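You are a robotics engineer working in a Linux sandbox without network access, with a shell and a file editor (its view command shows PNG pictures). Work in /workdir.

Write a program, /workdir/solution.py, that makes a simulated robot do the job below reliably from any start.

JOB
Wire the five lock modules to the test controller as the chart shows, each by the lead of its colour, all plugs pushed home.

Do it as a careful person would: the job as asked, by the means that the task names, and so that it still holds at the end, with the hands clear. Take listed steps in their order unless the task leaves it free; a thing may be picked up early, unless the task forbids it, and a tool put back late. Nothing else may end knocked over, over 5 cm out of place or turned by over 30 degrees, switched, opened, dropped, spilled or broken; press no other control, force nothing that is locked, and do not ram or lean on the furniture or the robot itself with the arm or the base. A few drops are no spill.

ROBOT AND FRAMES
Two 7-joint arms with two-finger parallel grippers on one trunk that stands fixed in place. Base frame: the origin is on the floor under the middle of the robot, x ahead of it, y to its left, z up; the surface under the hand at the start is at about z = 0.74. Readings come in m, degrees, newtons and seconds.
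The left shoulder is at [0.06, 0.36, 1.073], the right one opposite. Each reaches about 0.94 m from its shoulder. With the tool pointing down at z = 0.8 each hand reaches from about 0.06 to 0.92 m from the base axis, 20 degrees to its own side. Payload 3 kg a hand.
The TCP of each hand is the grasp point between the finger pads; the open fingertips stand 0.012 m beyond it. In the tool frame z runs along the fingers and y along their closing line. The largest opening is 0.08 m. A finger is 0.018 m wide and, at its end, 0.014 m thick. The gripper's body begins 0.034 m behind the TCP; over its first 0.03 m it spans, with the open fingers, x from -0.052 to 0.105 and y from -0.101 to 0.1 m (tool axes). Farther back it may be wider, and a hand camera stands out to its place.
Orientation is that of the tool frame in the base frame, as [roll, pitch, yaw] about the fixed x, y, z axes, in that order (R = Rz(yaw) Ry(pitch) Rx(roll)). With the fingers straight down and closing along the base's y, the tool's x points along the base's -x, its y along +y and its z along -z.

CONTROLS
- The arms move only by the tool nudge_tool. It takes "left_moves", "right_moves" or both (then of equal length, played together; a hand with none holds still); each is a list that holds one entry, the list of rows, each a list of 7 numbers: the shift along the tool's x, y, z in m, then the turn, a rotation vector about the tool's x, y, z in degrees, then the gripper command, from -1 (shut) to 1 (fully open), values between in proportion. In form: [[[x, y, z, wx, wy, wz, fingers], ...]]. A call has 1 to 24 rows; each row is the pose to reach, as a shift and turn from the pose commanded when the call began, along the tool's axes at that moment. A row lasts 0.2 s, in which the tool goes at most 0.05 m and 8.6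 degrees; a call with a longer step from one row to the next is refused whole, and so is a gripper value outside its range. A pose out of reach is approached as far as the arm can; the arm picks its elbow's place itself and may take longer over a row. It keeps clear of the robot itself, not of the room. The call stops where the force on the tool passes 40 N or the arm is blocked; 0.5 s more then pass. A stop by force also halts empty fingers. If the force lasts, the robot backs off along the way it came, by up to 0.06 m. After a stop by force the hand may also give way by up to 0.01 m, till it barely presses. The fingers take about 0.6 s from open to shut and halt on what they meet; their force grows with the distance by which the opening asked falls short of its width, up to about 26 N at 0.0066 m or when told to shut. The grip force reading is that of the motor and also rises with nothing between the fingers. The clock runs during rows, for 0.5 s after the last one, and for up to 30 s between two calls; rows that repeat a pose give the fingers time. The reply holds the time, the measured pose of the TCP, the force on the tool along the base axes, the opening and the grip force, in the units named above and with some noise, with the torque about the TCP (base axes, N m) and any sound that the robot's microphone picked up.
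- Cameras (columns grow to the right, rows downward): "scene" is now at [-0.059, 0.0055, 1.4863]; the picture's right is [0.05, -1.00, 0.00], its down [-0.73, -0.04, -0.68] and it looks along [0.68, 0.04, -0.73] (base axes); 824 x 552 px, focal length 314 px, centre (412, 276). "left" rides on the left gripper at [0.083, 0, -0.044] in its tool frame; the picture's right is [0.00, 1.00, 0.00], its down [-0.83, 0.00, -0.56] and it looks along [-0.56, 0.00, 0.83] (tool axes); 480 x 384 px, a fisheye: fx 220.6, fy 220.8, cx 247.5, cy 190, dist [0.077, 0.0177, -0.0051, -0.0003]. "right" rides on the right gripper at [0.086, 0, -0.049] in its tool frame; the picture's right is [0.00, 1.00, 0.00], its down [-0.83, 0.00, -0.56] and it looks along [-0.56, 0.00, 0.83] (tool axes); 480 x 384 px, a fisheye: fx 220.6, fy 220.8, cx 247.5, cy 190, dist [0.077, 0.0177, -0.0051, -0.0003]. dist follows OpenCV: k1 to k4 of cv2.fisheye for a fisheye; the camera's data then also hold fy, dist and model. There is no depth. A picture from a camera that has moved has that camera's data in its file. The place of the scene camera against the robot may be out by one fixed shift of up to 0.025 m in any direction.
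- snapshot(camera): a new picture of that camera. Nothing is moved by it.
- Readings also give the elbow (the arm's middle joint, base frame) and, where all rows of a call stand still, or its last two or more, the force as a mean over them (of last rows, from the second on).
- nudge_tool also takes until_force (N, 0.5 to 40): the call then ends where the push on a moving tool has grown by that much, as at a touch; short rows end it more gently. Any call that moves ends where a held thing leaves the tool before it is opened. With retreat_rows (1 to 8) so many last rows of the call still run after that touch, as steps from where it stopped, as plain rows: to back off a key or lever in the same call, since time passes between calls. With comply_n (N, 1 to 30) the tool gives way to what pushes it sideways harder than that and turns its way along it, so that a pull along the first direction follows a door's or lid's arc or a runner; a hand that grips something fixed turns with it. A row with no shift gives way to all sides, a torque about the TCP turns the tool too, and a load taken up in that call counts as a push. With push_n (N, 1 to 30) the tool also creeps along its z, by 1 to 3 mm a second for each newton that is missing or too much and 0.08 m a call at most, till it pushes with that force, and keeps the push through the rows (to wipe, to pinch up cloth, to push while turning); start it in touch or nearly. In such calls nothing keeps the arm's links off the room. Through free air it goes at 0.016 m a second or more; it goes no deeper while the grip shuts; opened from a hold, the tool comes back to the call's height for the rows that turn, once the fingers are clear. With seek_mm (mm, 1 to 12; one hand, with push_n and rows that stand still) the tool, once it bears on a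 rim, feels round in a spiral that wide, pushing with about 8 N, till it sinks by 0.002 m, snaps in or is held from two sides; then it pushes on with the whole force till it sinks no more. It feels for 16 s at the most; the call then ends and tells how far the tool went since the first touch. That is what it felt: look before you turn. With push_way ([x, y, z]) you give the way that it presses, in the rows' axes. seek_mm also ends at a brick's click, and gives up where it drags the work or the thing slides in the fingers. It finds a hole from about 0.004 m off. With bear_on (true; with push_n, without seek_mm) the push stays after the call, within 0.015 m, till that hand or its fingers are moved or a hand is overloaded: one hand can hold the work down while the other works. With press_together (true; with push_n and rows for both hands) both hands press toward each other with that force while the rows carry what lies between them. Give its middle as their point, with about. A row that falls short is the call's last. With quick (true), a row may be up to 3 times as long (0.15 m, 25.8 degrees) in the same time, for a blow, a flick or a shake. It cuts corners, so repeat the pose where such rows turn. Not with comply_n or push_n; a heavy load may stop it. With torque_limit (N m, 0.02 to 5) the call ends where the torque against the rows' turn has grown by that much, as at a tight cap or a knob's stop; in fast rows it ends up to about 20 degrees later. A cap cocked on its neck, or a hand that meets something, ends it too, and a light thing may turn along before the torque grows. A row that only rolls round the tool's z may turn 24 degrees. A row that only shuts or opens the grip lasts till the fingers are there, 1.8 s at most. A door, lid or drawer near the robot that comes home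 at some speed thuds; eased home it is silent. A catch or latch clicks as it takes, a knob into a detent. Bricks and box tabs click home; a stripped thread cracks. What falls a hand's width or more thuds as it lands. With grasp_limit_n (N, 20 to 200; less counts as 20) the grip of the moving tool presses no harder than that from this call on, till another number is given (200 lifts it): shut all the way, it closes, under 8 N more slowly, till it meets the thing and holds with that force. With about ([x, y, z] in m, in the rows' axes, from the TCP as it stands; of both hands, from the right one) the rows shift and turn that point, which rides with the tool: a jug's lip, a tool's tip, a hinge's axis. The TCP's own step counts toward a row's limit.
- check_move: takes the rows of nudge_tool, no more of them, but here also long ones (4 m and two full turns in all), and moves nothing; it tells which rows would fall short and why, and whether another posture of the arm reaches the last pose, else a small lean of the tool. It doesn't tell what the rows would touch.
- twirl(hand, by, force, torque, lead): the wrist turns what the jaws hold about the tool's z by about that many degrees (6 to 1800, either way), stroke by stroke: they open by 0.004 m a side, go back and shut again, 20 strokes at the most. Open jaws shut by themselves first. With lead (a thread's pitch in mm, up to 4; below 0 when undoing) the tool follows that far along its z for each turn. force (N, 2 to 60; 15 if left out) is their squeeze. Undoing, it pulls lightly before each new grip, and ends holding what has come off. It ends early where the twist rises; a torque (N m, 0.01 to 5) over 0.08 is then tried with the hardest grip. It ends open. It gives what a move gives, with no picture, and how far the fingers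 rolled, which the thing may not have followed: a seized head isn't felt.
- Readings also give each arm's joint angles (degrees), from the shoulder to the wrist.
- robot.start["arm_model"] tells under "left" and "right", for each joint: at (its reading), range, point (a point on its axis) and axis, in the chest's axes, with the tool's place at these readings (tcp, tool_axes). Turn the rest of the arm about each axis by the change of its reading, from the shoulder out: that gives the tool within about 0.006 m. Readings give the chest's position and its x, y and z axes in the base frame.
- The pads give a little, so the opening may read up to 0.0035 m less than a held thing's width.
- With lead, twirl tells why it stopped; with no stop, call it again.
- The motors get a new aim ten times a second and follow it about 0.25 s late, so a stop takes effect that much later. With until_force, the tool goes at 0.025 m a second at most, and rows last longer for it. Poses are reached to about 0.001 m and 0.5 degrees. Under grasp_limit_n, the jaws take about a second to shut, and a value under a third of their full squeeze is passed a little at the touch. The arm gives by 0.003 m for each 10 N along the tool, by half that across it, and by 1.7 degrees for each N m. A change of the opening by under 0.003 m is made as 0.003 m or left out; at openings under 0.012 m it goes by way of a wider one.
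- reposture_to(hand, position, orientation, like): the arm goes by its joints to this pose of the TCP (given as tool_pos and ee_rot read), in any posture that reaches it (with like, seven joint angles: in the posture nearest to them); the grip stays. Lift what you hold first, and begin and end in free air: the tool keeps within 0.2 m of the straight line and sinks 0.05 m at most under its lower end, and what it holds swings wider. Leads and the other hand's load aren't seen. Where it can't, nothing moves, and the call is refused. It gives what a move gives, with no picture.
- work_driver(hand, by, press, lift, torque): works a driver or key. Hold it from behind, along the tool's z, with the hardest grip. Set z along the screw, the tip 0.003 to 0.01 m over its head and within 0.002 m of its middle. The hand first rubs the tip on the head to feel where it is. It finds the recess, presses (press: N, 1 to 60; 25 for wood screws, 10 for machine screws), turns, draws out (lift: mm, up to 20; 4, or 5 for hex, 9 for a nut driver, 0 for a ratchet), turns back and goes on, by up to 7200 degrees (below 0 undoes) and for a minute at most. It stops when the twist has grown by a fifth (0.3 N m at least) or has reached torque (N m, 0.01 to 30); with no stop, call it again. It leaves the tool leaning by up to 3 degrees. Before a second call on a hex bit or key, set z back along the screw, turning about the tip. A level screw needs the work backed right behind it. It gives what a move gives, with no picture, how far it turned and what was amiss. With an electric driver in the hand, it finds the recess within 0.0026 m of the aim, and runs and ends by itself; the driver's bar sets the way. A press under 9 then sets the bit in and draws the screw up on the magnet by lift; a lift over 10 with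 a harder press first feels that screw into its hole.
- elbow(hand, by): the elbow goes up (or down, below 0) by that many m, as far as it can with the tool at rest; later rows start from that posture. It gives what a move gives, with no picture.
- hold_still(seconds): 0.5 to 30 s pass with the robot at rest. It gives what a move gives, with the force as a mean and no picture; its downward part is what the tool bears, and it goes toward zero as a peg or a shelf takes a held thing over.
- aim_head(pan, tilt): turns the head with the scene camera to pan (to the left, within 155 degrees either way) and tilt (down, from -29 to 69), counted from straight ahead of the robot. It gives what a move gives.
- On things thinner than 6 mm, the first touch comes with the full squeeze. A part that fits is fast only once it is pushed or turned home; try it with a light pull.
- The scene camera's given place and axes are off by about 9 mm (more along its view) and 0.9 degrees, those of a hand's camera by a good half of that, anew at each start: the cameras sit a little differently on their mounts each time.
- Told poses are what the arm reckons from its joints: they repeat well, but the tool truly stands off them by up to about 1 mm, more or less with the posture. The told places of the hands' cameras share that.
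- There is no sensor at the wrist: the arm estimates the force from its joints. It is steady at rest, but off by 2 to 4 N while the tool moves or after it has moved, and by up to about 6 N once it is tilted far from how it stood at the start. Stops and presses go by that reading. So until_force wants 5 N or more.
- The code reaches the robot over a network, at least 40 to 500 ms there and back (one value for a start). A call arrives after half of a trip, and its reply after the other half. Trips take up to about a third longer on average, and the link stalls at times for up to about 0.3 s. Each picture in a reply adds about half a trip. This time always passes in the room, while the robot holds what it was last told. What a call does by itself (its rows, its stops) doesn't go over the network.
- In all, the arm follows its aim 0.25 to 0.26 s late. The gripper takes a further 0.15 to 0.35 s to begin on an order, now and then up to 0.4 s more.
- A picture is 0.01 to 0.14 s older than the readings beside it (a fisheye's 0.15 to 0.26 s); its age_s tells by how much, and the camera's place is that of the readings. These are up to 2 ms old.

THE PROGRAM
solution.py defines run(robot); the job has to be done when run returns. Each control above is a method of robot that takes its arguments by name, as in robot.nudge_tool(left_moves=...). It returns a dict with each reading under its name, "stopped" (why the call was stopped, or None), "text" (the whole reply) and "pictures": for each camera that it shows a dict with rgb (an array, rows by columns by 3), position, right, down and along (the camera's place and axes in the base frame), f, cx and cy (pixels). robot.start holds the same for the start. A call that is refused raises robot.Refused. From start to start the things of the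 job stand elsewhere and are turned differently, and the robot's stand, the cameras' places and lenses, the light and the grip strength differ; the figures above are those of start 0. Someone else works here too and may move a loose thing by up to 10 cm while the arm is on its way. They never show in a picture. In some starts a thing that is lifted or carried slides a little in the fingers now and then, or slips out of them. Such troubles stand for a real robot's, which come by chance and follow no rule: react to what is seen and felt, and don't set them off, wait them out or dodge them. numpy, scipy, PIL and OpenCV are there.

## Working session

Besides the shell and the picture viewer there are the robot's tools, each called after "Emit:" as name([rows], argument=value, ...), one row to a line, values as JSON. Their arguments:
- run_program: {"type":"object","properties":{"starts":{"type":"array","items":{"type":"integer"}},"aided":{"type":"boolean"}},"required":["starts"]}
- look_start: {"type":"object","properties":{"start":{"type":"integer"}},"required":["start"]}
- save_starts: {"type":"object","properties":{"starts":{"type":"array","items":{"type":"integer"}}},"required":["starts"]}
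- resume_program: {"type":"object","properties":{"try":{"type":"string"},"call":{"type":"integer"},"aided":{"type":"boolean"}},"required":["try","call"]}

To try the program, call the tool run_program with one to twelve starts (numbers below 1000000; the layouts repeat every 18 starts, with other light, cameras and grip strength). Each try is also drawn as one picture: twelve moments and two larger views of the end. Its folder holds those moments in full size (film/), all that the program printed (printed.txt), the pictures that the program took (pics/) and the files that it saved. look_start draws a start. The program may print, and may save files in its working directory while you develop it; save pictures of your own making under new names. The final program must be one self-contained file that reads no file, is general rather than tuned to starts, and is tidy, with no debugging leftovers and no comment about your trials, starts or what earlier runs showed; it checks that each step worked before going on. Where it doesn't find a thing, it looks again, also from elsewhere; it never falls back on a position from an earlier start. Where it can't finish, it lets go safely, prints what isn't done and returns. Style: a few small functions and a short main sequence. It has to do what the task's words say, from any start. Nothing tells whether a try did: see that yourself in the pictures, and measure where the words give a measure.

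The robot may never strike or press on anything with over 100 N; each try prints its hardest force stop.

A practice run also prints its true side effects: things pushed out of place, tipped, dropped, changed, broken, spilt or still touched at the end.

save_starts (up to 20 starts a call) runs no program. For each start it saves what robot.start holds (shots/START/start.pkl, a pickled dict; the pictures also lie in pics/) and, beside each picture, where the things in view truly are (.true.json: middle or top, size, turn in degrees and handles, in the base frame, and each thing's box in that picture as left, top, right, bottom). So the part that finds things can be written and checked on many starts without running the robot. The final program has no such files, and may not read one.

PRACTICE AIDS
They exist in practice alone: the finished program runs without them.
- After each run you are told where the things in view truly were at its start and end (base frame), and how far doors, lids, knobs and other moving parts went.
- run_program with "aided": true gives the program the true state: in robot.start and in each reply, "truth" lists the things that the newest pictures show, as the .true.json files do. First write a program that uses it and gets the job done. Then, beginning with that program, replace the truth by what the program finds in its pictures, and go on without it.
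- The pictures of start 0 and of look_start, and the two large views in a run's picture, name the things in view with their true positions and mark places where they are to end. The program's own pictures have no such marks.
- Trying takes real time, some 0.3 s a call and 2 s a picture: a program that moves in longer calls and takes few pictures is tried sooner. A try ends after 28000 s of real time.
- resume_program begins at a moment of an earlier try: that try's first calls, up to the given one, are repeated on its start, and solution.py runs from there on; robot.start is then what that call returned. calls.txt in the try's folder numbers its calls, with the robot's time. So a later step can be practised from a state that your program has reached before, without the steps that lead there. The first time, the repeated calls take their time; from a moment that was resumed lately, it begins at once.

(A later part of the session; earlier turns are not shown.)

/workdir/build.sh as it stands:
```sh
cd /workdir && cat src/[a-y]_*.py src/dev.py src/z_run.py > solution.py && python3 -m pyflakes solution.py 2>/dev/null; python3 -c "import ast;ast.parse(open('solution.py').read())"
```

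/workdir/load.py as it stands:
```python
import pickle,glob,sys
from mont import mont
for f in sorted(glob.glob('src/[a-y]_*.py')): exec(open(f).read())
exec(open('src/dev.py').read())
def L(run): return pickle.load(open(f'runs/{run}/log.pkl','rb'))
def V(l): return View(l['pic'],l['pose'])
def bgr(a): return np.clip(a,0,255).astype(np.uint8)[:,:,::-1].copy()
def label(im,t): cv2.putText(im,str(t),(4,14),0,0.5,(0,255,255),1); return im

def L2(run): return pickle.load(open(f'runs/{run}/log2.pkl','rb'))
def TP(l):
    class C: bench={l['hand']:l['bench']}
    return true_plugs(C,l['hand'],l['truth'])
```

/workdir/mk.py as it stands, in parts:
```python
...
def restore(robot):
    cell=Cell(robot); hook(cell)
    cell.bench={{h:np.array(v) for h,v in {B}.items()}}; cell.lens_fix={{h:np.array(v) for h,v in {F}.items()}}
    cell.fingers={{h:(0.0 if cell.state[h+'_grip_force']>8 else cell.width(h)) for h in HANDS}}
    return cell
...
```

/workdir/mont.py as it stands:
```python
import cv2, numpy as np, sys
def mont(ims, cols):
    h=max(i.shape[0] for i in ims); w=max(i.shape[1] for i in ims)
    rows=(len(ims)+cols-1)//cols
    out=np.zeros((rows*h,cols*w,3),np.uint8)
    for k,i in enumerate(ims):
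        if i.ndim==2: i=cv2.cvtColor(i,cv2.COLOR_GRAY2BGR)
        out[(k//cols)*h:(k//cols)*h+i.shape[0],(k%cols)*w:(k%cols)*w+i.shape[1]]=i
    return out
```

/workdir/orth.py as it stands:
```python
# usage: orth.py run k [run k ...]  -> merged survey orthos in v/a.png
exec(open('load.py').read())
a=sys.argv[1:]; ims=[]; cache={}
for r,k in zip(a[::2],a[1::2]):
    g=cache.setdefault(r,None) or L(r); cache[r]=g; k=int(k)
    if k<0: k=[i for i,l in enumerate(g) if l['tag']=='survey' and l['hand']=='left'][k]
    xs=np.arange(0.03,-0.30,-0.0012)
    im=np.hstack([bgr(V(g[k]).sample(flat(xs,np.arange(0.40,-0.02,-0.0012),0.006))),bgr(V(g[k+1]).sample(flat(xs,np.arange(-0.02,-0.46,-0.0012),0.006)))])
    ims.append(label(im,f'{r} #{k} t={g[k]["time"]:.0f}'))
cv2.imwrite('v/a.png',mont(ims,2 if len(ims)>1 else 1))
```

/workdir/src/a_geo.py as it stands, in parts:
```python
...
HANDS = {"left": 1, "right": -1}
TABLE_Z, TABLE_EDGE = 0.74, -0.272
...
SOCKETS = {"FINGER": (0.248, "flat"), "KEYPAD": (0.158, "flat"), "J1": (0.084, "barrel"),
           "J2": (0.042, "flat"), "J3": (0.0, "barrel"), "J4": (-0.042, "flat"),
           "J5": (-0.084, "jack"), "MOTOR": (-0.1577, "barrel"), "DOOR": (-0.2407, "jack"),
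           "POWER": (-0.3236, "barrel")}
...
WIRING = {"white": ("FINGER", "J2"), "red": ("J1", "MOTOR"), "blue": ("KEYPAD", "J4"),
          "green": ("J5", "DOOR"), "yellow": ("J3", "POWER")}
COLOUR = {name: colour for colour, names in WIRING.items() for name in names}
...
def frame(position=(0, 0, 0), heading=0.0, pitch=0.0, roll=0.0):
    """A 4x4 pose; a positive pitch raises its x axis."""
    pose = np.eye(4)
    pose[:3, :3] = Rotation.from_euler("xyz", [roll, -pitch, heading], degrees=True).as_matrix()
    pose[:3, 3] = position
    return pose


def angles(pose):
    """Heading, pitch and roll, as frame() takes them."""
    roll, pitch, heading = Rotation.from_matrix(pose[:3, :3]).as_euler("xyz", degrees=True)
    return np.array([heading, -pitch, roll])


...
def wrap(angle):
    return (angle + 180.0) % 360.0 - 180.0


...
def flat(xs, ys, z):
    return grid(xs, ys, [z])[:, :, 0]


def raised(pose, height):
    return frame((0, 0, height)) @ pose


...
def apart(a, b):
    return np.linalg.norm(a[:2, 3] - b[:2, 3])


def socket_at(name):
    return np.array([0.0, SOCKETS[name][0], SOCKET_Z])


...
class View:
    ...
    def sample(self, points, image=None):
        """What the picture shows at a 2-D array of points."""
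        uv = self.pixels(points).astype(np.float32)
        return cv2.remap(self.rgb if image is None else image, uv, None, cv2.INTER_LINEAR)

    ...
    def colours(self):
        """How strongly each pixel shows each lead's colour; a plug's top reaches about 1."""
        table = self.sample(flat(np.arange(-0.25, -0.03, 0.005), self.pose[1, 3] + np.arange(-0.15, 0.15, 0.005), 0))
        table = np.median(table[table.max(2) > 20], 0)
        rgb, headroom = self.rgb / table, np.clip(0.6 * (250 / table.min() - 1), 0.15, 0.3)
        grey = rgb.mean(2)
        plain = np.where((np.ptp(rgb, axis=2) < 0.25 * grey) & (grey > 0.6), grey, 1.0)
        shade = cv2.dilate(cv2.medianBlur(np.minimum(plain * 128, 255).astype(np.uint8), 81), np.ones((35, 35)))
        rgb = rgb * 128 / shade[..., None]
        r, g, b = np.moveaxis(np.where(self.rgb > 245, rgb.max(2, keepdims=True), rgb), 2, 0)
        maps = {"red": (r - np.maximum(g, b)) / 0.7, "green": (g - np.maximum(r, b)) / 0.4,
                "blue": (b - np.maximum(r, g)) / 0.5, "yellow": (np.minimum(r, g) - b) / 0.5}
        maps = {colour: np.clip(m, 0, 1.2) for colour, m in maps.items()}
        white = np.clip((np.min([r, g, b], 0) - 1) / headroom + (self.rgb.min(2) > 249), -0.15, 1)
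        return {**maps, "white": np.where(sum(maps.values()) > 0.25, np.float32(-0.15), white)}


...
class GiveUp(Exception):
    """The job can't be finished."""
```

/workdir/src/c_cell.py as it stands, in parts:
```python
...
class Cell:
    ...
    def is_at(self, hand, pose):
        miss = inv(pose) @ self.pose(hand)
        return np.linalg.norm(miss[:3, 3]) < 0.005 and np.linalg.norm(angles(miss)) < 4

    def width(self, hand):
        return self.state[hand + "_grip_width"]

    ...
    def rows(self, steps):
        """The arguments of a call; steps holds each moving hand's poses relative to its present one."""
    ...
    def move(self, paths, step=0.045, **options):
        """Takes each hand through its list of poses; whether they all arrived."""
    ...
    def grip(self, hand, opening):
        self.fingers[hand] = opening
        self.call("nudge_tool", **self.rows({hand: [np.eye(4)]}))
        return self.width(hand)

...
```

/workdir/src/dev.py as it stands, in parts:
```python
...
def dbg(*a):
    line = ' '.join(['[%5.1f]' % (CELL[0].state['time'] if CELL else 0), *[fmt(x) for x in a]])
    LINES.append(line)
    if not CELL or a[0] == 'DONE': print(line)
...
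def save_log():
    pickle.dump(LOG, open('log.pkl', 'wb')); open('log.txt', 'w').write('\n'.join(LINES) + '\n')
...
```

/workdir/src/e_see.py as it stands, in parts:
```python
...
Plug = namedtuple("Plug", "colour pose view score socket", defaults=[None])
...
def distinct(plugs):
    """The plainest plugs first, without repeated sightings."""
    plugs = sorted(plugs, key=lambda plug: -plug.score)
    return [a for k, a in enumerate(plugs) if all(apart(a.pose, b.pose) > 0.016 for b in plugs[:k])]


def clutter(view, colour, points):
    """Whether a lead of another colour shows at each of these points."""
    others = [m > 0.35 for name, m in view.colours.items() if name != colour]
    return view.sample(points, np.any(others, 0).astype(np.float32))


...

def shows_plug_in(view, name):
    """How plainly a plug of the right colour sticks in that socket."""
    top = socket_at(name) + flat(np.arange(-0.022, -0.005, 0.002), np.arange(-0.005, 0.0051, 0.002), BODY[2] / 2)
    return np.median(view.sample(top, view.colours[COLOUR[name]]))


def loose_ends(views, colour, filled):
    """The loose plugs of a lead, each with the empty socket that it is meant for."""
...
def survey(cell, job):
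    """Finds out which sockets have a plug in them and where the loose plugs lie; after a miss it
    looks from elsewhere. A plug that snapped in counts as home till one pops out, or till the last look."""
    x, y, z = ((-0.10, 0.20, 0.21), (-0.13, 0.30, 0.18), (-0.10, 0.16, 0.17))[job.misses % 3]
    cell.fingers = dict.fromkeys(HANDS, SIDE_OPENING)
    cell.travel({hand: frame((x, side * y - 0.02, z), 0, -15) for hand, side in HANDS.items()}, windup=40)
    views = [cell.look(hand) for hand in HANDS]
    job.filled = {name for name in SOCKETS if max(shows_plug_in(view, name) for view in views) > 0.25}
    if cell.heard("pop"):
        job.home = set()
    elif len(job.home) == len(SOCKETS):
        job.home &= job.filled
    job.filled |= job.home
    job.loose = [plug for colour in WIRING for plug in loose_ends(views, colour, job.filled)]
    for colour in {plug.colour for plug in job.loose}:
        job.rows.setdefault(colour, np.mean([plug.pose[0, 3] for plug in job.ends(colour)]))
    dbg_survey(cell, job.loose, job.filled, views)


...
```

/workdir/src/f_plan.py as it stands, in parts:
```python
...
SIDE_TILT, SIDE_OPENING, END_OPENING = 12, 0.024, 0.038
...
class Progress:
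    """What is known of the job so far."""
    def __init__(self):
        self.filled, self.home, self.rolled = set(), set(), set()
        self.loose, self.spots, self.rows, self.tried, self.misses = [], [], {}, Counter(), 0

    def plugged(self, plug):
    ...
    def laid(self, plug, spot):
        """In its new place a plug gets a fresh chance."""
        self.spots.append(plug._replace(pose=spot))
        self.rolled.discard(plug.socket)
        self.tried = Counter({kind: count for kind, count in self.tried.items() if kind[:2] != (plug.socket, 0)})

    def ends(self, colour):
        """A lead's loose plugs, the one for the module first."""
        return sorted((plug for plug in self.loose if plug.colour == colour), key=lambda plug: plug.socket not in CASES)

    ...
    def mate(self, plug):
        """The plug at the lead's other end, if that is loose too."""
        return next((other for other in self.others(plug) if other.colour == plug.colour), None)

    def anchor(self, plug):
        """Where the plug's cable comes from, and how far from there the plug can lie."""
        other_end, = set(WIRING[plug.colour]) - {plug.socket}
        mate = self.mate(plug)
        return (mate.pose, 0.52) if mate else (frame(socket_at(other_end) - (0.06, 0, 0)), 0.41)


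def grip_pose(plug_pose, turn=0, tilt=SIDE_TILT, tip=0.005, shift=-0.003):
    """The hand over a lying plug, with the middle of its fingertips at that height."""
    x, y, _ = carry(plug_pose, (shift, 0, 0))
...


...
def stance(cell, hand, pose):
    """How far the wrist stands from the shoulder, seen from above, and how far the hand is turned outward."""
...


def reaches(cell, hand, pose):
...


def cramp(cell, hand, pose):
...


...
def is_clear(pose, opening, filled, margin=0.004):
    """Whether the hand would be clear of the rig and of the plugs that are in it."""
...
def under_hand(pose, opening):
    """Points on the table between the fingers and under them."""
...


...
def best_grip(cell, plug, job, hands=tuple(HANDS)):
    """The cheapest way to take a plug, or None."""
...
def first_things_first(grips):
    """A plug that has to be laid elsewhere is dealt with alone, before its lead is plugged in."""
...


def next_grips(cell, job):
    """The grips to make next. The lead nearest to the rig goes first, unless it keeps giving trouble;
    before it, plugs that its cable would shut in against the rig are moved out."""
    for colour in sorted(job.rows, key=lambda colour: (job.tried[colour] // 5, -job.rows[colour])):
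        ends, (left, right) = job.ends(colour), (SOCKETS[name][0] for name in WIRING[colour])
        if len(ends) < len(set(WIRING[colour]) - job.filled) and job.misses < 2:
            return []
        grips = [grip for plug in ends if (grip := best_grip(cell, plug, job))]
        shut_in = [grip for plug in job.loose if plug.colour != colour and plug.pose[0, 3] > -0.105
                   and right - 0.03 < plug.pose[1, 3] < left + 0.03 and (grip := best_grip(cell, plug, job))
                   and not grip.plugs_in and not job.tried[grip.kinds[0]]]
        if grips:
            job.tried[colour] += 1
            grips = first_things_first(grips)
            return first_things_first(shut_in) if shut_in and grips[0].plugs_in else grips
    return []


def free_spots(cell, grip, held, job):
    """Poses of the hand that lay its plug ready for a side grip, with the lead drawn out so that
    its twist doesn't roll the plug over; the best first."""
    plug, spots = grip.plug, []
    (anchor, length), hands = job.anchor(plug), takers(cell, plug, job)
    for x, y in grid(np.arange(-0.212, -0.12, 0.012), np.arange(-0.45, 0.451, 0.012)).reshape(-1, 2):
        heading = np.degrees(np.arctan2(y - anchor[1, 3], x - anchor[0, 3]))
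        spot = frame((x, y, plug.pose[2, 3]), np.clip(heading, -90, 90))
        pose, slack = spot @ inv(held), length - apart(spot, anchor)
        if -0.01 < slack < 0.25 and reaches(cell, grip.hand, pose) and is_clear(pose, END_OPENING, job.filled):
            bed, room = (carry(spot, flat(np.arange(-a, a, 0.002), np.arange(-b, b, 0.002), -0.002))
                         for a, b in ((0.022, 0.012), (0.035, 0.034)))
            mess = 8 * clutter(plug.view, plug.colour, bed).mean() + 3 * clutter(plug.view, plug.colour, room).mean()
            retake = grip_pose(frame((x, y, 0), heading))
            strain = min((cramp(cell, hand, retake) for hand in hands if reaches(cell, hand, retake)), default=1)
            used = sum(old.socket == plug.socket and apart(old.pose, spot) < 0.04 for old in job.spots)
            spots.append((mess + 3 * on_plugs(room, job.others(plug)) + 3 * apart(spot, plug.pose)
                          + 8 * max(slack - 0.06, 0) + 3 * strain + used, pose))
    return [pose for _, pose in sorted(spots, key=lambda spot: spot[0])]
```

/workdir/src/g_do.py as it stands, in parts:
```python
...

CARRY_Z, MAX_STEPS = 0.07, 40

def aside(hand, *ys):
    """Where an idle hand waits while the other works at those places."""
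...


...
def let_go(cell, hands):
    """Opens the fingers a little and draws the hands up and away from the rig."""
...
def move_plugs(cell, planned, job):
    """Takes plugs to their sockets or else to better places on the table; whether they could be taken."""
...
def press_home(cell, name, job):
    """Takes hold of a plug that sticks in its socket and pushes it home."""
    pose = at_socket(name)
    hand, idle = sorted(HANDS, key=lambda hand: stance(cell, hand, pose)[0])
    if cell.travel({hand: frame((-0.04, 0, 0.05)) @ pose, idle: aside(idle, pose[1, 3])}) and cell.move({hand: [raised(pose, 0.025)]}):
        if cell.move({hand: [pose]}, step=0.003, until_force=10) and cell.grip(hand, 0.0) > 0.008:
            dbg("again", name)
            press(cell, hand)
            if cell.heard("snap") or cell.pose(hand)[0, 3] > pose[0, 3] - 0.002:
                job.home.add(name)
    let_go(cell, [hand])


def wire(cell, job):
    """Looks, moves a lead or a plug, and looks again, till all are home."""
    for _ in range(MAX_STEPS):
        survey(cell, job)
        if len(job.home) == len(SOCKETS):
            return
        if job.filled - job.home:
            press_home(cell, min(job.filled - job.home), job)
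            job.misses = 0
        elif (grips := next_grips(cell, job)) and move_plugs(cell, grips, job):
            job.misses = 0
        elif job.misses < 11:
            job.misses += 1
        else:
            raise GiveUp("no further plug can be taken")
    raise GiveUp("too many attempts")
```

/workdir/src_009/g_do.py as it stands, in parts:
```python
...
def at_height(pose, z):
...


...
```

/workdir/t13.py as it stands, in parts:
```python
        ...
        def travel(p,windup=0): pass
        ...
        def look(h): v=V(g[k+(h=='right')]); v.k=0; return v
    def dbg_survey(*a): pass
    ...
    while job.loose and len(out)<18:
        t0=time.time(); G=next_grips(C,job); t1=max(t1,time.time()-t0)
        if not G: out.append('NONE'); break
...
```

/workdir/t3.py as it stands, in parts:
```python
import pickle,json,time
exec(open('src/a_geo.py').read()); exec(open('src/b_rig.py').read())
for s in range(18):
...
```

```bash
cd /workdir && cat > t27.py <<'E'
exec(open('load.py').read())
D=[];ims=[]
for run in ['017_start21','017_start9','017_start12','017_start13','015_start3','014_start1','013_start9','013_start6']:
    g=L(run)
    for k,l in enumerate(g):
        if l['tag']=='survey' and l['hand']=='left' and l['truth']:
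            T=distinct([Plug(c,p,None,0) for q in (l,g[k+1]) for c,p in TP(q)])
            for c in WIRING:
                P=[t.pose for t in T if t.colour==c]
                if len(P)==2: D.append((round(apart(*P),3),c))
for c in WIRING: print(c,sorted({float(d) for d,cc in D if cc==c})[-6:])
g=L('017_start12')
for k in (24,27,30,31):
    l=g[k]; v=V(l); x,y=l['grip'][:2,3]; pts=flat(x-np.arange(-0.05,0.05,0.0005),y-np.arange(-0.05,0.05,0.0005),0.008)
    ims+=[bgr(v.sample(pts)), bgr(np.dstack([v.sample(pts,v.colours[c]) for c in ('red','green','white')])*250)]
cv2.imwrite('v/a.png',mont(ims,8))
E
python3 t27.py; python3 orth.py 017_start9 22 017_start9 25 017_start9 28 017_start9 31 017_start9 34 017_start13 47; cp v/a.png v/b.png;  python3 t27.py >/dev/null
```

```text
white [0.51, 0.517, 0.518, 0.519, 0.52, 0.521]
red [0.51, 0.516, 0.517, 0.519, 0.521, 0.522]
blue [0.517, 0.518, 0.519, 0.52, 0.521, 0.522]
green [0.513, 0.514, 0.515, 0.52, 0.521, 0.522]
yellow [0.514, 0.516, 0.518, 0.519, 0.521, 0.522]
```

View /workdir/v/a.png

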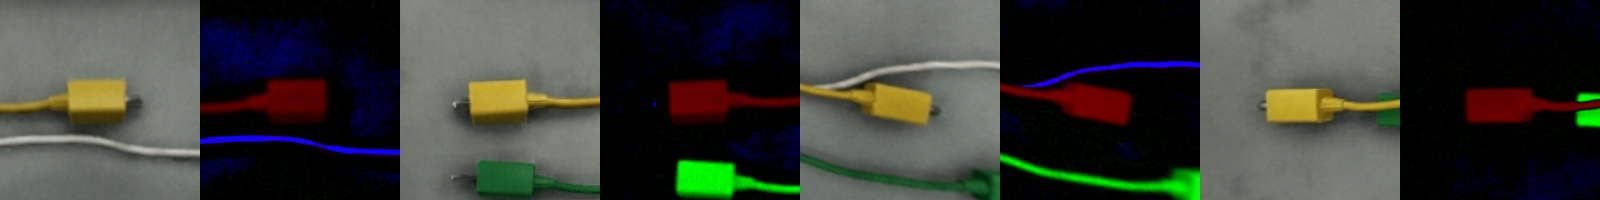

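View /workdir/v/b.png

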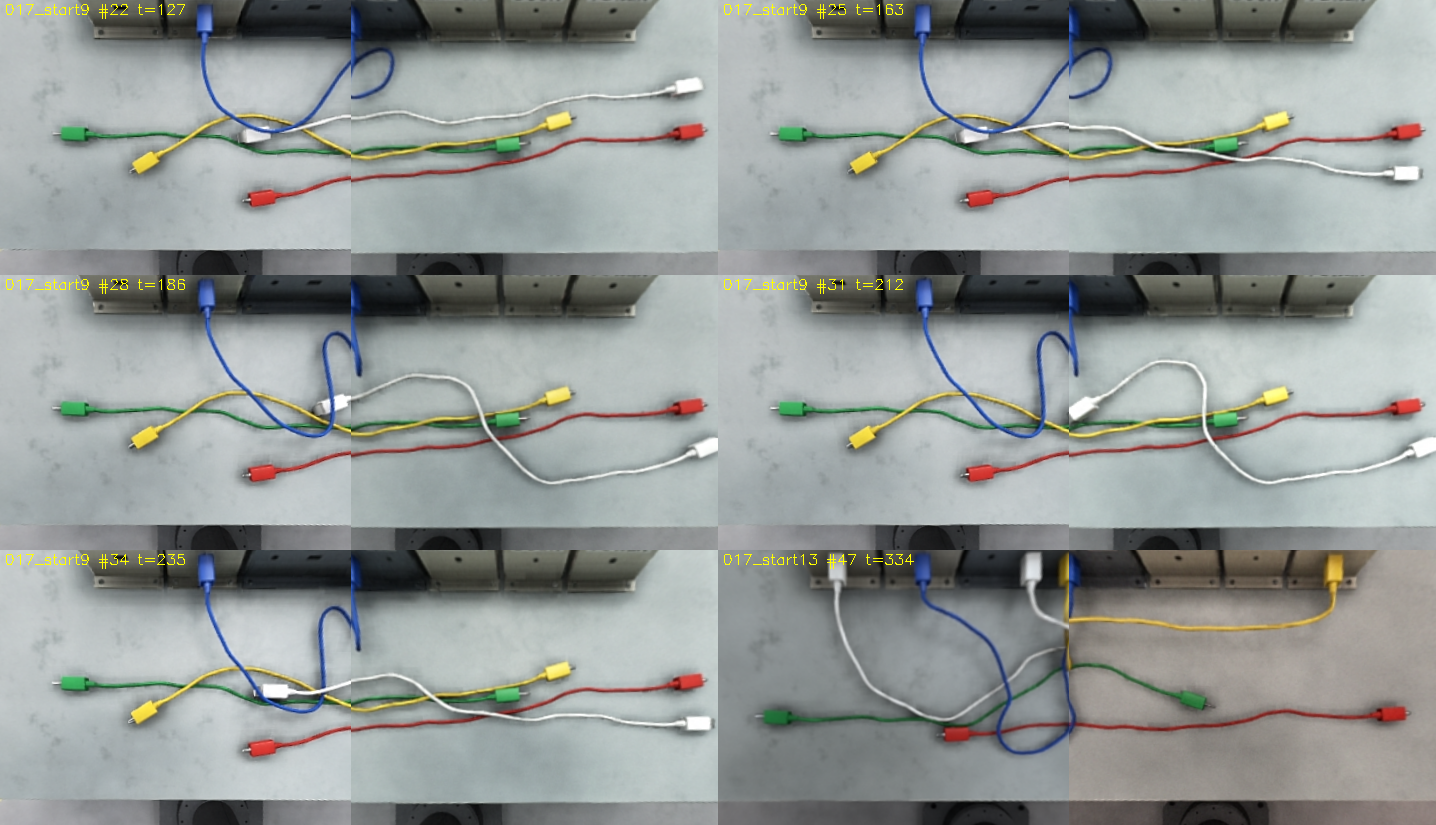

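```bash
cd /workdir && cp -r src src_017 && python3 - <<'E'
s=open('src/a_geo.py').read()
s=s.replace('"red": (r - np.maximum(g, b)) / 0.7','"red": (r - np.maximum(g, b) - np.abs(g - b)) / 0.7')
open('src/a_geo.py','w').write(s)

s=open('src/e_see.py').read()
s=s.replace('''def shows_plug_in(view, name):''','''def find_cable(view, colour):
    """Poses along a lead's cable, with x along it, where it lies away from the rig."""
    points = flat(np.arange(TABLE_EDGE, -0.08, 0.002), view.pose[1, 3] + np.arange(-0.3, 0.3, 0.002), 0.003)
    points, poses = points[view.sample(points, view.colours[colour]) > 0.55], []
    for point in points[::4]:
        near = points[np.linalg.norm(points - point, axis=1) < 0.012]
        if len(near) > 10:
            (width, length), ((_, x), (_, y)) = np.linalg.eigh(np.cov(near[:, :2].T))
            if length > 6 * width:
                poses.append(frame(near.mean(0), wrap(2 * np.degrees(np.arctan2(y, x))) / 2))
    return poses


def shows_plug_in(view, name):''')
s=s.replace('''    views = [cell.look(hand) for hand in HANDS]
    job.filled = {name for name in SOCKETS if max(shows_plug_in(view, name) for view in views) > 0.25}''','''    job.views = [cell.look(hand) for hand in HANDS]
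    job.filled = {name for name in SOCKETS if max(shows_plug_in(view, name) for view in job.views) > 0.25}''')
s=s.replace('''loose_ends(views, colour, job.filled)]
    for colour in {plug.colour for plug in job.loose}:
        job.rows.setdefault(colour, np.mean([plug.pose[0, 3] for plug in job.ends(colour)]))
    dbg_survey(cell, job.loose, job.filled, views)''','''loose_ends(job.views, colour, job.filled)]
    for plug in job.loose:
        job.places[plug.socket] = plug.pose
        job.rows.setdefault(plug.colour, np.mean([end.pose[0, 3] for end in job.ends(plug.colour)]))
    dbg_survey(cell, job.loose, job.filled, job.views)''')
open('src/e_see.py','w').write(s)

s=open('src/f_plan.py').read()
s=s.replace('''        self.loose, self.spots, self.rows, self.tried, self.misses = [], [], {}, Counter(), 0
''','''        self.views, self.loose, self.spots, self.tried, self.misses = [], [], [], Counter(), 0
        self.rows, self.places = {}, {name: frame((-0.15, y, 0)) for name, (y, _) in SOCKETS.items()}

    def next_lead(self):
        """The lead nearest to the rig goes first, unless it keeps giving trouble."""
        colour = min((COLOUR[name] for name in SOCKETS if name not in self.filled),
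                     key=lambda colour: (self.tried[colour] // 10, -self.rows.get(colour, -1)))
        self.tried[colour] += 1
        return colour
''')
s=s.replace('''        self.spots.append(plug._replace(pose=spot))
''','''        self.spots.append(plug._replace(pose=spot))
        self.places[plug.socket] = spot
''')
s=s.replace('return (mate.pose, 0.52) if mate else (frame(socket_at(other_end) - (0.06, 0, 0)), 0.41)','return (mate.pose, 0.53) if mate else (frame(socket_at(other_end) - (0.06, 0, 0)), 0.39)')
s=s.replace('np.arange(-0.212, -0.12, 0.012), np.arange(-0.45, 0.451, 0.012)','np.arange(-0.204, -0.12, 0.011), np.arange(-0.45, 0.451, 0.01)')
s=s.replace('if -0.01 < slack < 0.25','if -0.02 < slack < 0.25')
s=s.replace('+ 8 * max(slack - 0.06, 0) + 3 * strain','+ 20 * max(slack - 0.012, 0) + 3 * strain')
i=s.index('def next_grips'); j=s.index('def free_spots')
s=s[:i]+'''def shut_in(cell, colour, job):
    """Grips on the plugs that this lead's cable would shut in against the rig."""
    left, right = (SOCKETS[name][0] for name in WIRING[colour])
    grips = [best_grip(cell, plug, job) for plug in job.loose
             if plug.colour != colour and plug.pose[0, 3] > -0.105 and right - 0.03 < plug.pose[1, 3] < left + 0.03]
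    return [grip for grip in grips if grip and not grip.plugs_in and not job.tried[grip.kinds[0]]]


def best_pinch(cell, views, colour, near, job, hands=tuple(HANDS)):
    """The hand, and its pose, that takes a lead's cable where it lies free, close to that place; or None."""
    found = []
    for view in views:
        for cable in find_cable(view, colour):
            pose = grip_pose(cable, tilt=0, tip=0.0005, shift=0)
            mess = sum(clutter(view, colour, points).mean() for points in under_hand(pose, SIDE_OPENING))
            found += [(apart(pose, near) + mess + 0.2 * cramp(cell, hand, pose) + 0.05 * stance(cell, hand, pose)[0], hand, pose)
                      for hand in hands if reaches(cell, hand, pose) and is_clear(pose, SIDE_OPENING, job.filled)]
    return min(found, key=lambda pinch: pinch[0])[1:] if found else None


'''+s[j:]
open('src/f_plan.py','w').write(s)

s=open('src/g_do.py').read()
i=s.index('def wire')
s=s[:i]+'''def draw_out(cell, name, job):
    """Draws a plug that can't be seen or can't be taken into the open by its cable; whether it got hold of that."""
    colour, lost = COLOUR[name], job.places[name]
    if all(plug.socket != name for plug in job.loose):
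        over_edge = [cable for view in job.views for cable in find_cable(view, colour) if cable[0, 3] < TABLE_EDGE + 0.012]
        lost = min(over_edge, key=lambda cable: apart(cable, lost), default=lost)
    if not (pinch := best_pinch(cell, job.views, colour, lost, job)):
        return False
    hand, pose = pinch
    other, = HANDS.keys() - {hand}
    if not (cell.travel({hand: raised(pose, 0.09), other: aside(other, pose[1, 3])})
            and (pinch := best_pinch(cell, [cell.look(hand)], colour, pose, job, [hand]))):
        return False
    pose = pinch[1]
    dbg("pinch", name, hand, pose[:3, 3], angles(pose)[0], lost[:2, 3])
    cell.move({hand: [raised(pose, 0.05), raised(pose, 0.016)]}, step=0.03)
    cell.move({hand: [pose]}, step=0.003, until_force=8)
    if caught := cell.is_at(hand, pose) and 0.001 < cell.grip(hand, 0.0) < 0.008:
        goal = frame((-0.12 if lost[0, 3] < -0.2 else -0.21, pose[1, 3] + np.clip(pose[1, 3] - lost[1, 3], -0.05, 0.05), 0.02), angles(pose)[0])
        cell.move({hand: [raised(pose, 0.03), raised(goal, 0.03), goal]}, step=0.005, until_force=8)
    dbg("tugged", caught, cell.width(hand), cell.pose(hand)[:3, 3])
    let_go(cell, [hand])
    return caught


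def advance(cell, job):
    """Does the next piece of work; whether it got hold of anything."""
    if job.filled - job.home:
        return press_home(cell, min(job.filled - job.home), job)
    colour = job.next_lead()
    grips = [grip for plug in job.ends(colour) if (grip := best_grip(cell, plug, job))]
    if stuck := set(WIRING[colour]) - job.filled - {grip.plug.socket for grip in grips}:
        if job.misses < 2:
            return False
        if draw_out(cell, sorted(stuck)[job.tried[colour] % len(stuck)], job):
            return True
    if all(grip.plugs_in for grip in grips):
        grips = shut_in(cell, colour, job) or grips
    return bool(grips) and move_plugs(cell, first_things_first(grips), job)


def wire(cell, job):
    """Looks, moves a lead or a plug, and looks again, till all are home."""
    for _ in range(MAX_STEPS):
        survey(cell, job)
        if len(job.home) == len(SOCKETS):
            return
        job.misses = 0 if advance(cell, job) else job.misses + 1
    raise GiveUp("too many attempts")
'''
s=s.replace('CARRY_Z, MAX_STEPS = 0.07, 40','CARRY_Z, MAX_STEPS = 0.07, 70')
s=s.replace('''    """Takes hold of a plug that sticks in its socket and pushes it home."""''','''    """Takes hold of a plug that sticks in its socket and pushes it home; whether that worked."""''')
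s=s.replace('''                job.home.add(name)
    let_go(cell, [hand])
''','''                job.home.add(name)
    let_go(cell, [hand])
    return name in job.home
''')
open('src/g_do.py','w').write(s)
s=open('t13.py').read()
s=s.replace("G=next_grips(C,job);","c=job.next_lead(); G=[g for p in job.ends(c) if (g:=best_grip(C,p,job))]; G=first_things_first((shut_in(C,c,job) or G) if all(g.plugs_in for g in G) else G);")
open('t13.py','w').write(s)
E
sh build.sh; python3 t13.py 017_start21 017_start9 014_start1 014_start4 017_start13 015_start14 017_start12 2>&1 | grep -v "FINGER':" | cut -c1-420; cat mk.py; tail -5 runs/017_start21/calls.txt; grep -n " 39[34]\.. s" runs/017_start21/calls.txt
```

```text
   KEYPAD(l-90,0 R t12 1.5)->-204,100,89 J4(r90,0 R t-0 1.6)->-126,-440,-81 KEYPAD(l 0.5)+J4(r 0.4) J3(l-90,0 R t-0 1.5)->-181,220,89 POWER(r 0.1)+J3(l 0.5) FINGER(l 0.4)+J2(r 0.0) MOTOR(r 0.3)+J1(l 0.0) DOOR(r 0.1)+J5(l 0.0) 0.1 0.3
   J4(r90,0 R t12 1.5)->-159,-309,-89 KEYPAD(l-90,0 R t12 1.5)->-204,180,89 KEYPAD(l 0.6)+J4(r 0.7) J2(r180,0 R t-0 1.2)->-170,-450,-89 FINGER(l180,0 R t-0 1.6)->-126,90,85 FINGER(l 1.0)+J2(r 0.5) DOOR(r0,36 0.9)+J5(l 0.0) J3(l180,0 R t-0 1.2)->-170,270,89 POWER(r 0.1)+J3(l 0.5) J1(l180,0 R t-0 1.2)->-170,120,89 MOTOR(r 0.0)+J1(l 0.7) 0.1 0.3
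   J4(r90,0 R t12 1.5)->-148,-229,-89 KEYPAD(l-90,0 R t-0 1.8)->-126,290,87 KEYPAD(l 0.4)+J4(r 0.9) POWER(r180,0 R t12 1.4)->-148,-229,-89 J3(l-90,0 R t-0 1.5)->-126,290,87 POWER(r 0.9)+J3(l 0.4) FINGER(l 0.2)+J2(r 0.0) DOOR(r 0.3)+J5(l 0.1) MOTOR(r 0.2)+J1(l 0.3) 0.1 0.3
   J4(r90,0 R t12 1.5)->-148,-309,-89 KEYPAD(l-90,0 R t12 1.5)->-126,210,87 KEYPAD(l 0.4)+J4(r0,-12 0.6) POWER(r90,0 R t-0 1.5)->-148,-309,-89 J3(l-90,0 R t-0 1.5)->-126,230,87 POWER(r0,-12 0.6)+J3(l 0.4) FINGER(l 0.1)+J2(r 0.0) DOOR(r 0.4)+J5(l 0.2) MOTOR(r 0.2)+J1(l 0.3) 0.1 0.3
   J4(r90,0 R t12 1.5)->-204,-349,-89 KEYPAD(l-90,0 R t-0 1.6)->-204,170,89 KEYPAD(l 0.4)+J4(r 0.5) POWER(r90,0 R t-0 1.5)->-137,-289,-89 J3(l-90,0 R t-0 1.5)->-126,250,88 POWER(r 0.8)+J3(l 0.4) FINGER(l0,-12 0.1)+J2(r 0.0) DOOR(r0,-24 0.4)+J5(l 0.0) MOTOR(r 0.0)+J1(l 0.2) 0.1 0.3
   J4(r90,0 R t-0 1.5)->-137,-349,-89 KEYPAD(l-90,0 R t-0 1.5)->-159,190,89 KEYPAD(l 0.5)+J4(r 0.4) J2(r180,0 R t12 1.2)->-126,-399,-89 FINGER(l0,12 1.4)+J2(r 0.4) POWER(r0,24 1.1)+J3(l 0.0) J1(l180,0 R t-0 1.7)->-159,140,86 MOTOR(r 0.2)+J1(l 0.6) DOOR(r0,-12 0.4)+J5(l 0.3) 0.1 0.3
   J4(r90,0 R t12 1.5)->-148,-309,-89 KEYPAD(l-90,0 R t12 1.6)->-159,170,89 KEYPAD(l 0.5)+J4(r 0.4) POWER(r90,0 R t-0 1.5)->-126,-189,-89 J3(l-90,0 R t-0 1.5)->-126,330,89 POWER(r 0.6)+J3(l 0.4) FINGER(l 0.2)+J2(r 0.0) DOOR(r 0.0)+J5(l 0.0) MOTOR(r 0.0)+J1(l 0.0) 0.1 0.3
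# usage: mk.py run test.py -> solution.py with that run's calibration
exec(open('load.py').read())
g=L(sys.argv[1]); B={};F={}
for l in g: B[l['hand']]=l['bench'].tolist(); F[l['hand']]=(inv(inv(l['bench'])@told_pose(l['pic']))@l['pose']).tolist()
src=''.join(open(f).read() for f in sorted(glob.glob('src/[a-y]_*.py')))+open('src/dev.py').read()
src+=f'''
MAX_STEPS=22
def restore(robot):
    cell=Cell(robot); hook(cell)
    cell.bench={{h:np.array(v) for h,v in {B}.items()}}; cell.lens_fix={{h:np.array(v) for h,v in {F}.items()}}
    cell.fingers={{h:(0.0 if cell.state[h+'_grip_force']>8 else cell.width(h)) for h in HANDS}}
    return cell
'''+open(sys.argv[2]).read()
open('solution.py','w').write(src)
266 423.0 s snapshot
267 425.6 s nudge_tool
268 426.0 s snapshot
269 426.5 s snapshot
270 428.1 s nudge_tool
234:234 393.9 s nudge_tool
235:235 394.3 s snapshot
236:236 394.8 s snapshot
```

```bash
cd /workdir && python3 - <<'E'
s=open('src/f_plan.py').read()
s=s.replace('if -0.02 < slack < 0.25','if -give < slack < 0.25')
s=s.replace('''    plug, spots = grip.plug, []
''','''    plug, spots = grip.plug, []
    give = 0.08 if job.mate(plug) else 0.02
''')
s=s.replace('+ 20 * max(slack - 0.012, 0) + 3 * strain','+ max(20 * (slack - 0.012), -3 * slack, 0) + 3 * strain')
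open('src/f_plan.py','w').write(s)
E
sh build.sh; python3 t13.py 017_start21 017_start9 014_start1 2>&1 | grep -v "FINGER':" | cut -c1-420; cat > x.py <<'E'
def run(robot):
    cell, job = restore(robot), Progress()
    job.home = set(SOCKETS) - {'J4', 'KEYPAD'}
    job.places['KEYPAD'] = frame((-0.267, 0.266, 0)); job.places['J4'] = frame((-0.159, -0.156, 0))
    try:
        wire(cell, job)
    except GiveUp as e:
        print(e)
    finally:
        dbg("DONE", len(job.home), sorted(SOCKETS.keys() - job.home))
        save_log()
E
python3 mk.py 017_start21 x.py
```

```text
   KEYPAD(l-90,0 R t12 1.5)->-181,210,89 J4(r90,0 R t-0 1.6)->-204,-319,-89 KEYPAD(l 0.5)+J4(r0,-12 0.9) J3(l-90,0 R t-0 1.5)->-126,300,87 POWER(r 0.1)+J3(l 0.4) FINGER(l 0.4)+J2(r 0.0) MOTOR(r 0.3)+J1(l 0.0) DOOR(r 0.1)+J5(l 0.0) 0.1 0.4
   J4(r90,0 R t12 1.5)->-159,-309,-89 KEYPAD(l-90,0 R t12 1.5)->-181,280,89 KEYPAD(l 0.5)+J4(r 0.7) J2(r180,0 R t-0 1.2)->-170,-440,-89 FINGER(l180,0 R t-0 1.6)->-126,90,85 FINGER(l 1.0)+J2(r 0.5) DOOR(r0,36 0.9)+J5(l 0.0) J3(l180,0 R t-0 1.2)->-170,270,89 POWER(r 0.1)+J3(l 0.5) J1(l180,0 R t-0 1.2)->-181,130,89 MOTOR(r 0.0)+J1(l 0.6) 0.1 0.4
   J4(r90,0 R t12 1.5)->-126,-440,-89 KEYPAD(l-90,0 R t-0 1.8)->-126,80,89 KEYPAD(l 0.8)+J4(r 0.4) POWER(r180,0 R t12 1.4)->-148,-229,-89 J3(l-90,0 R t-0 1.5)->-126,290,87 POWER(r 0.9)+J3(l 0.4) FINGER(l 0.2)+J2(r 0.0) DOOR(r 0.3)+J5(l 0.1) MOTOR(r 0.2)+J1(l 0.3) 0.1 0.4
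```

Emit:
resume_program(try="017_start21", call=234, aided=true)

```text
start 21: the program ran to its end; ended at 621 s after 137 calls; force stops 0; side effects: none; picture: runs/018_start21/film.png
truly, at the start (base frame, m): white lead middle [0.462, -0.034, 0.743]; white plug middle [0.473, 0.226, 0.746], turned -3.0 degrees; white plug middle [0.445, -0.293, 0.746], turned 178.0 degrees; red lead middle [0.421, 0.08, 0.742]; red plug middle [0.463, 0.334, 0.746], turned -1.0 degrees; red plug middle [0.375, -0.174, 0.746], turned 170.0 degrees; blue lead middle [0.535, 0.007, 0.742]; blue plug middle [0.548, 0.268, 0.746], turned -3.0 degrees; blue plug middle [0.519, -0.253, 0.746], turned 177.0 degrees; green lead middle [0.419, -0.02, 0.743]; green plug middle [0.433, 0.242, 0.746], turned -3.0 degrees; green plug middle [0.402, -0.282, 0.746], turned -179.0 degrees; yellow lead middle [0.449, 0.042, 0.743]; yellow plug middle [0.507, 0.294, 0.746], turned -10.0 degrees; yellow plug middle [0.436, -0.214, 0.746], turned -170.0 degrees; wiring chart middle [0.82, -0.045, 0.923], turned -85.0 degrees
truly, at the end (base frame, m): white lead middle [0.492, 0.174, 0.758]; white plug middle [0.58, 0.336, 0.776], turned -89.0 degrees; white plug middle [0.58, 0.13, 0.776], turned -89.0 degrees; red lead middle [0.455, 0.053, 0.755]; red plug middle [0.581, 0.172, 0.776], turned -90.0 degrees; red plug middle [0.581, -0.07, 0.776], turned -90.0 degrees; blue lead middle [0.433, -0.148, 0.754]; blue plug middle [0.465, -0.292, 0.748], turned -127.0 degrees; blue plug middle [0.495, 0.047, 0.753], turned 23.0 degrees; green lead middle [0.462, -0.033, 0.757]; green plug middle [0.583, 0.004, 0.776], turned -90.0 degrees; green plug middle [0.583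, -0.153, 0.776], turned -90.0 degrees; yellow lead middle [0.518, -0.044, 0.763]; yellow plug middle [0.581, 0.088, 0.776], turned -89.0 degrees; yellow plug middle [0.581, -0.236, 0.776], turned -91.0 degrees; wiring chart middle [0.82, -0.045, 0.923], turned -85.0 degrees
too many attempts
[620.4] DONE 8 ['J4', 'KEYPAD']
```

```bash
cd /workdir && ls runs | tail -3 && cut -c1-200 runs/018_start21/log.txt | grep -v "^\[ *[0-9.]*\] down" | head -70
```

```text
017_start8
017_start9
018_start21
[394.8] survey #0 MISSING in 8 min 0.82
[398.1] survey #2 MISSING in 8 min 0.66
[401.1] survey #4 MISSING in 8 min 0.86
[405.1] pinch KEYPAD right [-0.2628,0.0842,0.0125] -40.26 [-0.2625,0.0892]
[420.0] tugged True 0.0028 [-0.1203,0.0783,0.0198]
[425.6] survey #7 MISSING in 8 min 0.81
[428.9] survey #9 MISSING in 8 min 0.73
[432.4] survey #11 MISSING in 8 min 0.87
[437.1] pinch J4 right [-0.2649,0.0827,0.0125] -37.17 [-0.2608,0.0765]
[452.8] tugged True 0.0028 [-0.1196,0.0894,0.0202]
[458.4] survey #14 MISSING J4:-60,-168,-79/0.7 in 8 min 0.81
[461.2] survey #16 MISSING J4:-60,-166,-80/0.9 in 8 min 0.29
[464.2] survey #18 MISSING J4:-61,-162,-80/0.8 in 8 min 0.88
[468.1] pinch KEYPAD right [-0.2653,0.0885,0.0125] -34.85 [-0.2676,0.0884]
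[483.2] tugged True 0.0028 [-0.1192,0.0886,0.0206]
[488.3] survey #21 MISSING J4:-51,-169,-70/0.9 in 8 min 0.81
[490.9] survey #23 MISSING J4:-52,-168,-76/1.0 in 8 min 0.29
[493.9] survey #25 MISSING J4:-52,-165,-77/1.0 in 8 min 0.88
[498.0] pinch KEYPAD right [-0.2631,0.0956,0.0125] -36.49 [-0.268,0.0966]
[512.8] tugged True 0.0028 [-0.1198,0.0942,0.0198]
[517.6] survey #28 MISSING J4:-139,-297,110/1.0 in 8 min 0.85
[520.4] survey #30 MISSING J4:-150,-315,91/1.0 in 8 min 0.17
[523.3] survey #32  KEYPAD:-76,-64,1/0.8!BAD(11.6 4.1 1.7 h162 p-0) J4:-19,-324,12/0.6!BAD(-61.2 -118.1 -13.3 h-91 p-69) in 8 min 0.87
[527.0] pinch J4 right [-0.1624,-0.3478,0.0125] 63.56 [-0.0195,-0.3235]
[539.7] tugged True 0.0049 [-0.2104,-0.372,0.0203]
[544.7] survey #35 MISSING J4:-96,-261,-29/0.7!BAD(3.2 -39.2 -104.3 h-92 p-87) in 8 min 0.82
[547.4] survey #37  KEYPAD:-64,-63,42/0.8 J4:-136,-358,151/0.8!BAD(-4.8 -25.1 -74.3 h93 p-85) in 8 min 0.47
[550.3] survey #39  KEYPAD:-108,-205,-29/0.7!BAD(10.4 -13.6 -60.3 h-97 p-88) J4:-21,-285,-8/0.7!BAD(-30.9 -123.9 -58.3 h-76 p-88) in 8 min 0.87
[555.2] pinch J4 right [-0.1382,-0.1094,0.0125] 68.58 [-0.021,-0.2845]
[568.1] tugged True 0.0028 [-0.2094,-0.0597,0.0203]
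[573.8] survey #42  KEYPAD:-102,-46,-8/1.0 J4:-196,-127,-54/1.3!BAD(2.0 0.9 -4.3 h-23 p7) in 8 min 0.82
[578.2] close #44 J4 1.29 (4.1 -0.8 -4.3 h-24 p7)
[578.2] grip J4 right (180, 0) t-0 1.311 False [19,13,23,143,-21,27,114]
[589.3] width 0.0109
[589.3] backout J4
[596.6] lay [-0.1382,-0.4501,0.0089] [-90.,0.1,-0.3]
[604.0] unwind right [-68,-20,88,120,24,77,8]
[609.6] survey #45 MISSING J4:-127,-379,-38/1.2 in 8 min 0.86
[612.9] survey #47 MISSING J4:-129,-379,-37/1.2 in 8 min 0.19
[616.4] survey #49  KEYPAD:-100,-46,17/0.9!BAD(-4.3 3.7 -4.3 h-96 p-9) J4:-127,-379,-36/1.2 in 8 min 0.86
[620.4] close #51 KEYPAD NOT SEEN
[620.4] DONE 8 ['J4', 'KEYPAD']
```

```bash
cd /workdir && python3 orth.py 018_start21 0 018_start21 7 018_start21 21 018_start21 28 018_start21 35 018_start21 45
```

```text
(no output)
```

View /workdir/v/a.png

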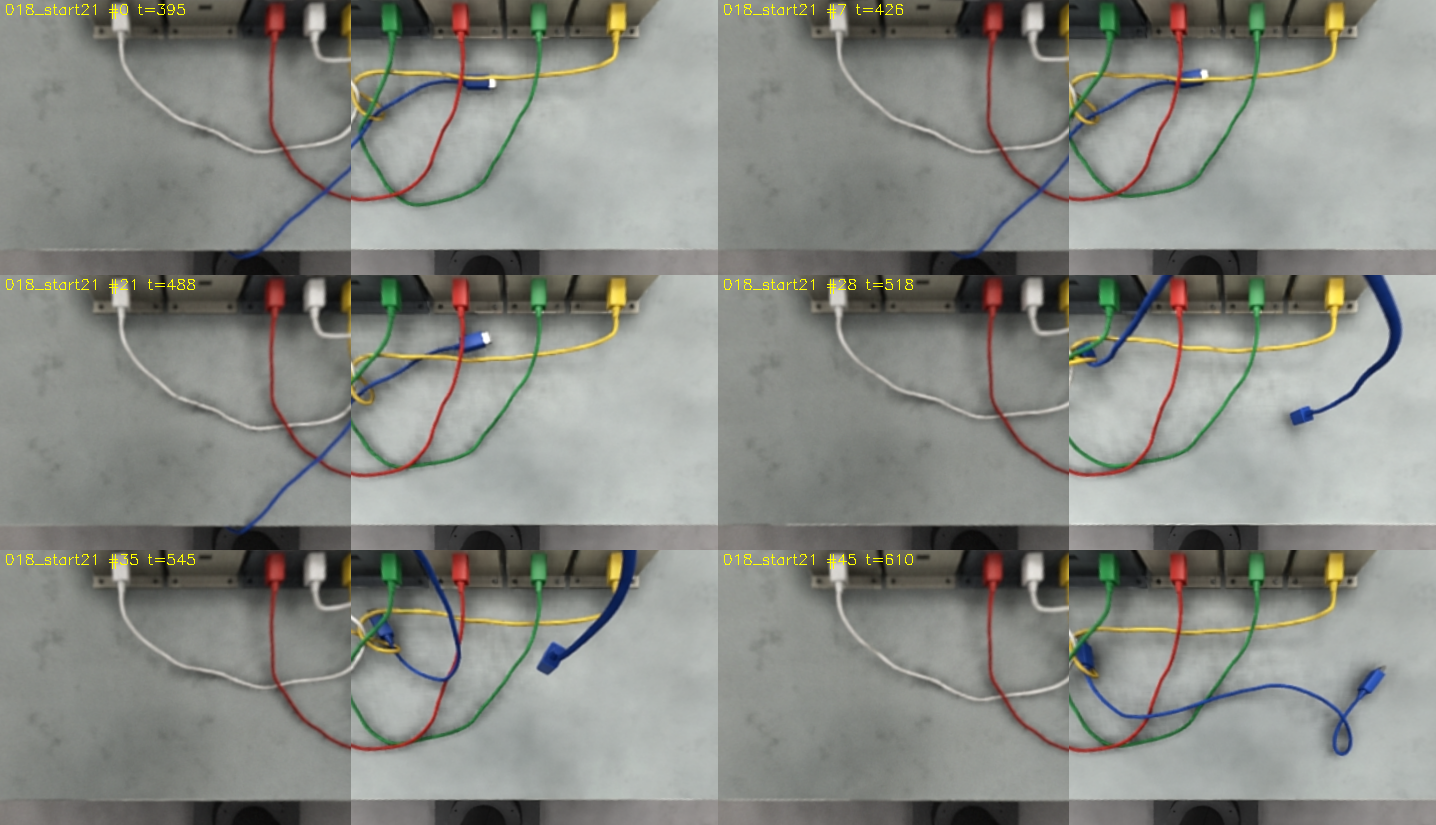

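View /workdir/runs/018_start21/film.png

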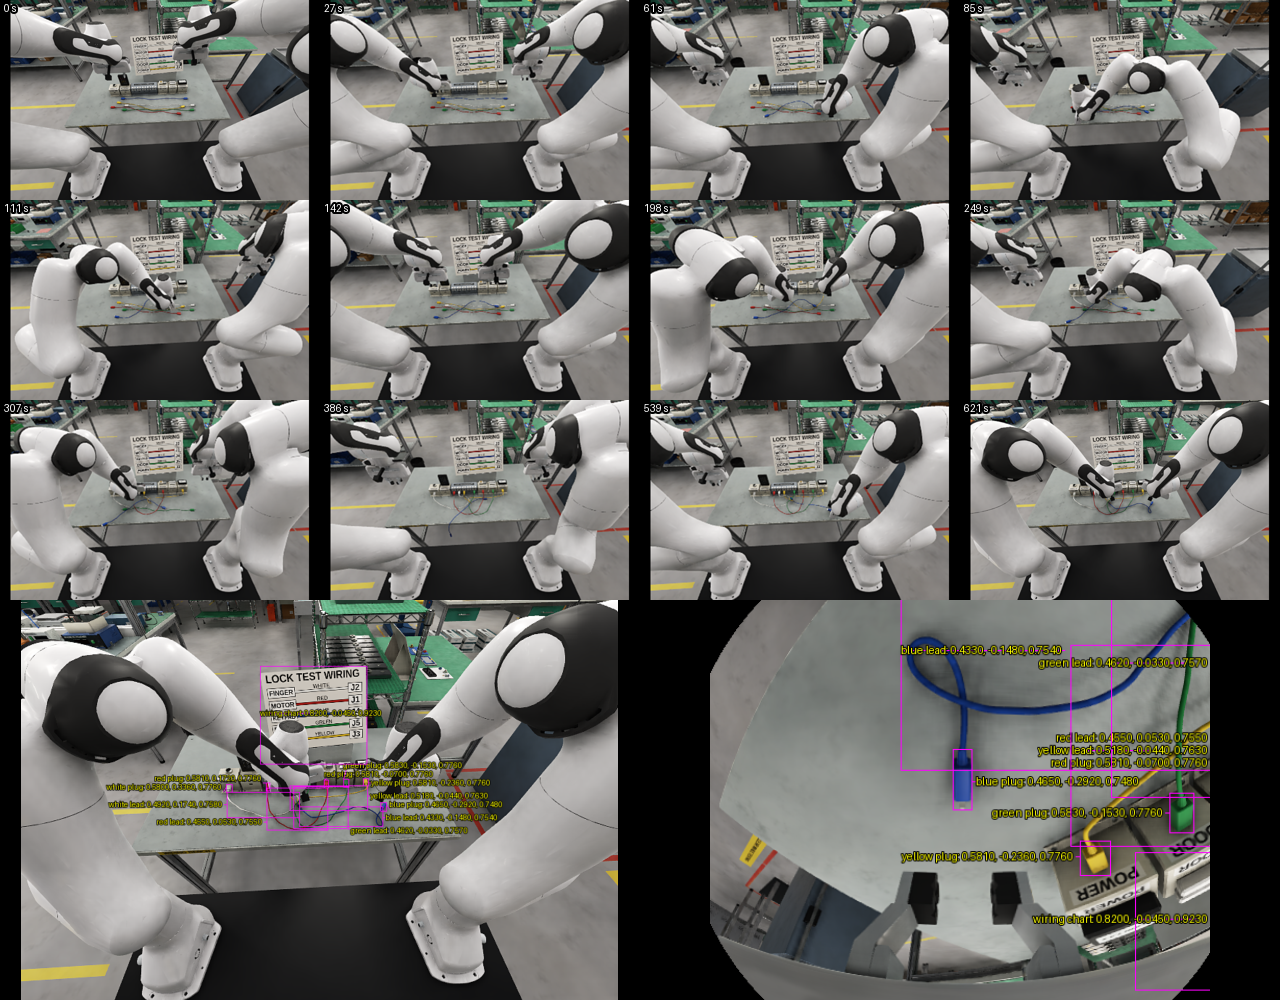

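```bash
cd /workdir && python3 - <<'E'
s=open('src/g_do.py').read()
i=s.index('        goal = frame((-0.12 if'); j=s.index('    dbg("tugged"')
s=s[:i]+'''        x, z, along = (-0.16, 0.22, 0.1) if lost[0, 3] < TABLE_EDGE + 0.02 else (-0.2, 0.04, 0.05)
        above = frame((x, pose[1, 3], z), angles(pose)[0])
        goal = frame((0, -along if name == WIRING[colour][0] else along, 0.025 - z)) @ above
        cell.move({hand: [at_height(pose, z), above, goal]}, step=0.01, until_force=9)
'''+s[j:]
open('src/g_do.py','w').write(s)
E
sed -i 's/MAX_STEPS=22/MAX_STEPS=12/' mk.py; python3 mk.py 017_start21 x.py
```

```text
(no output)
```

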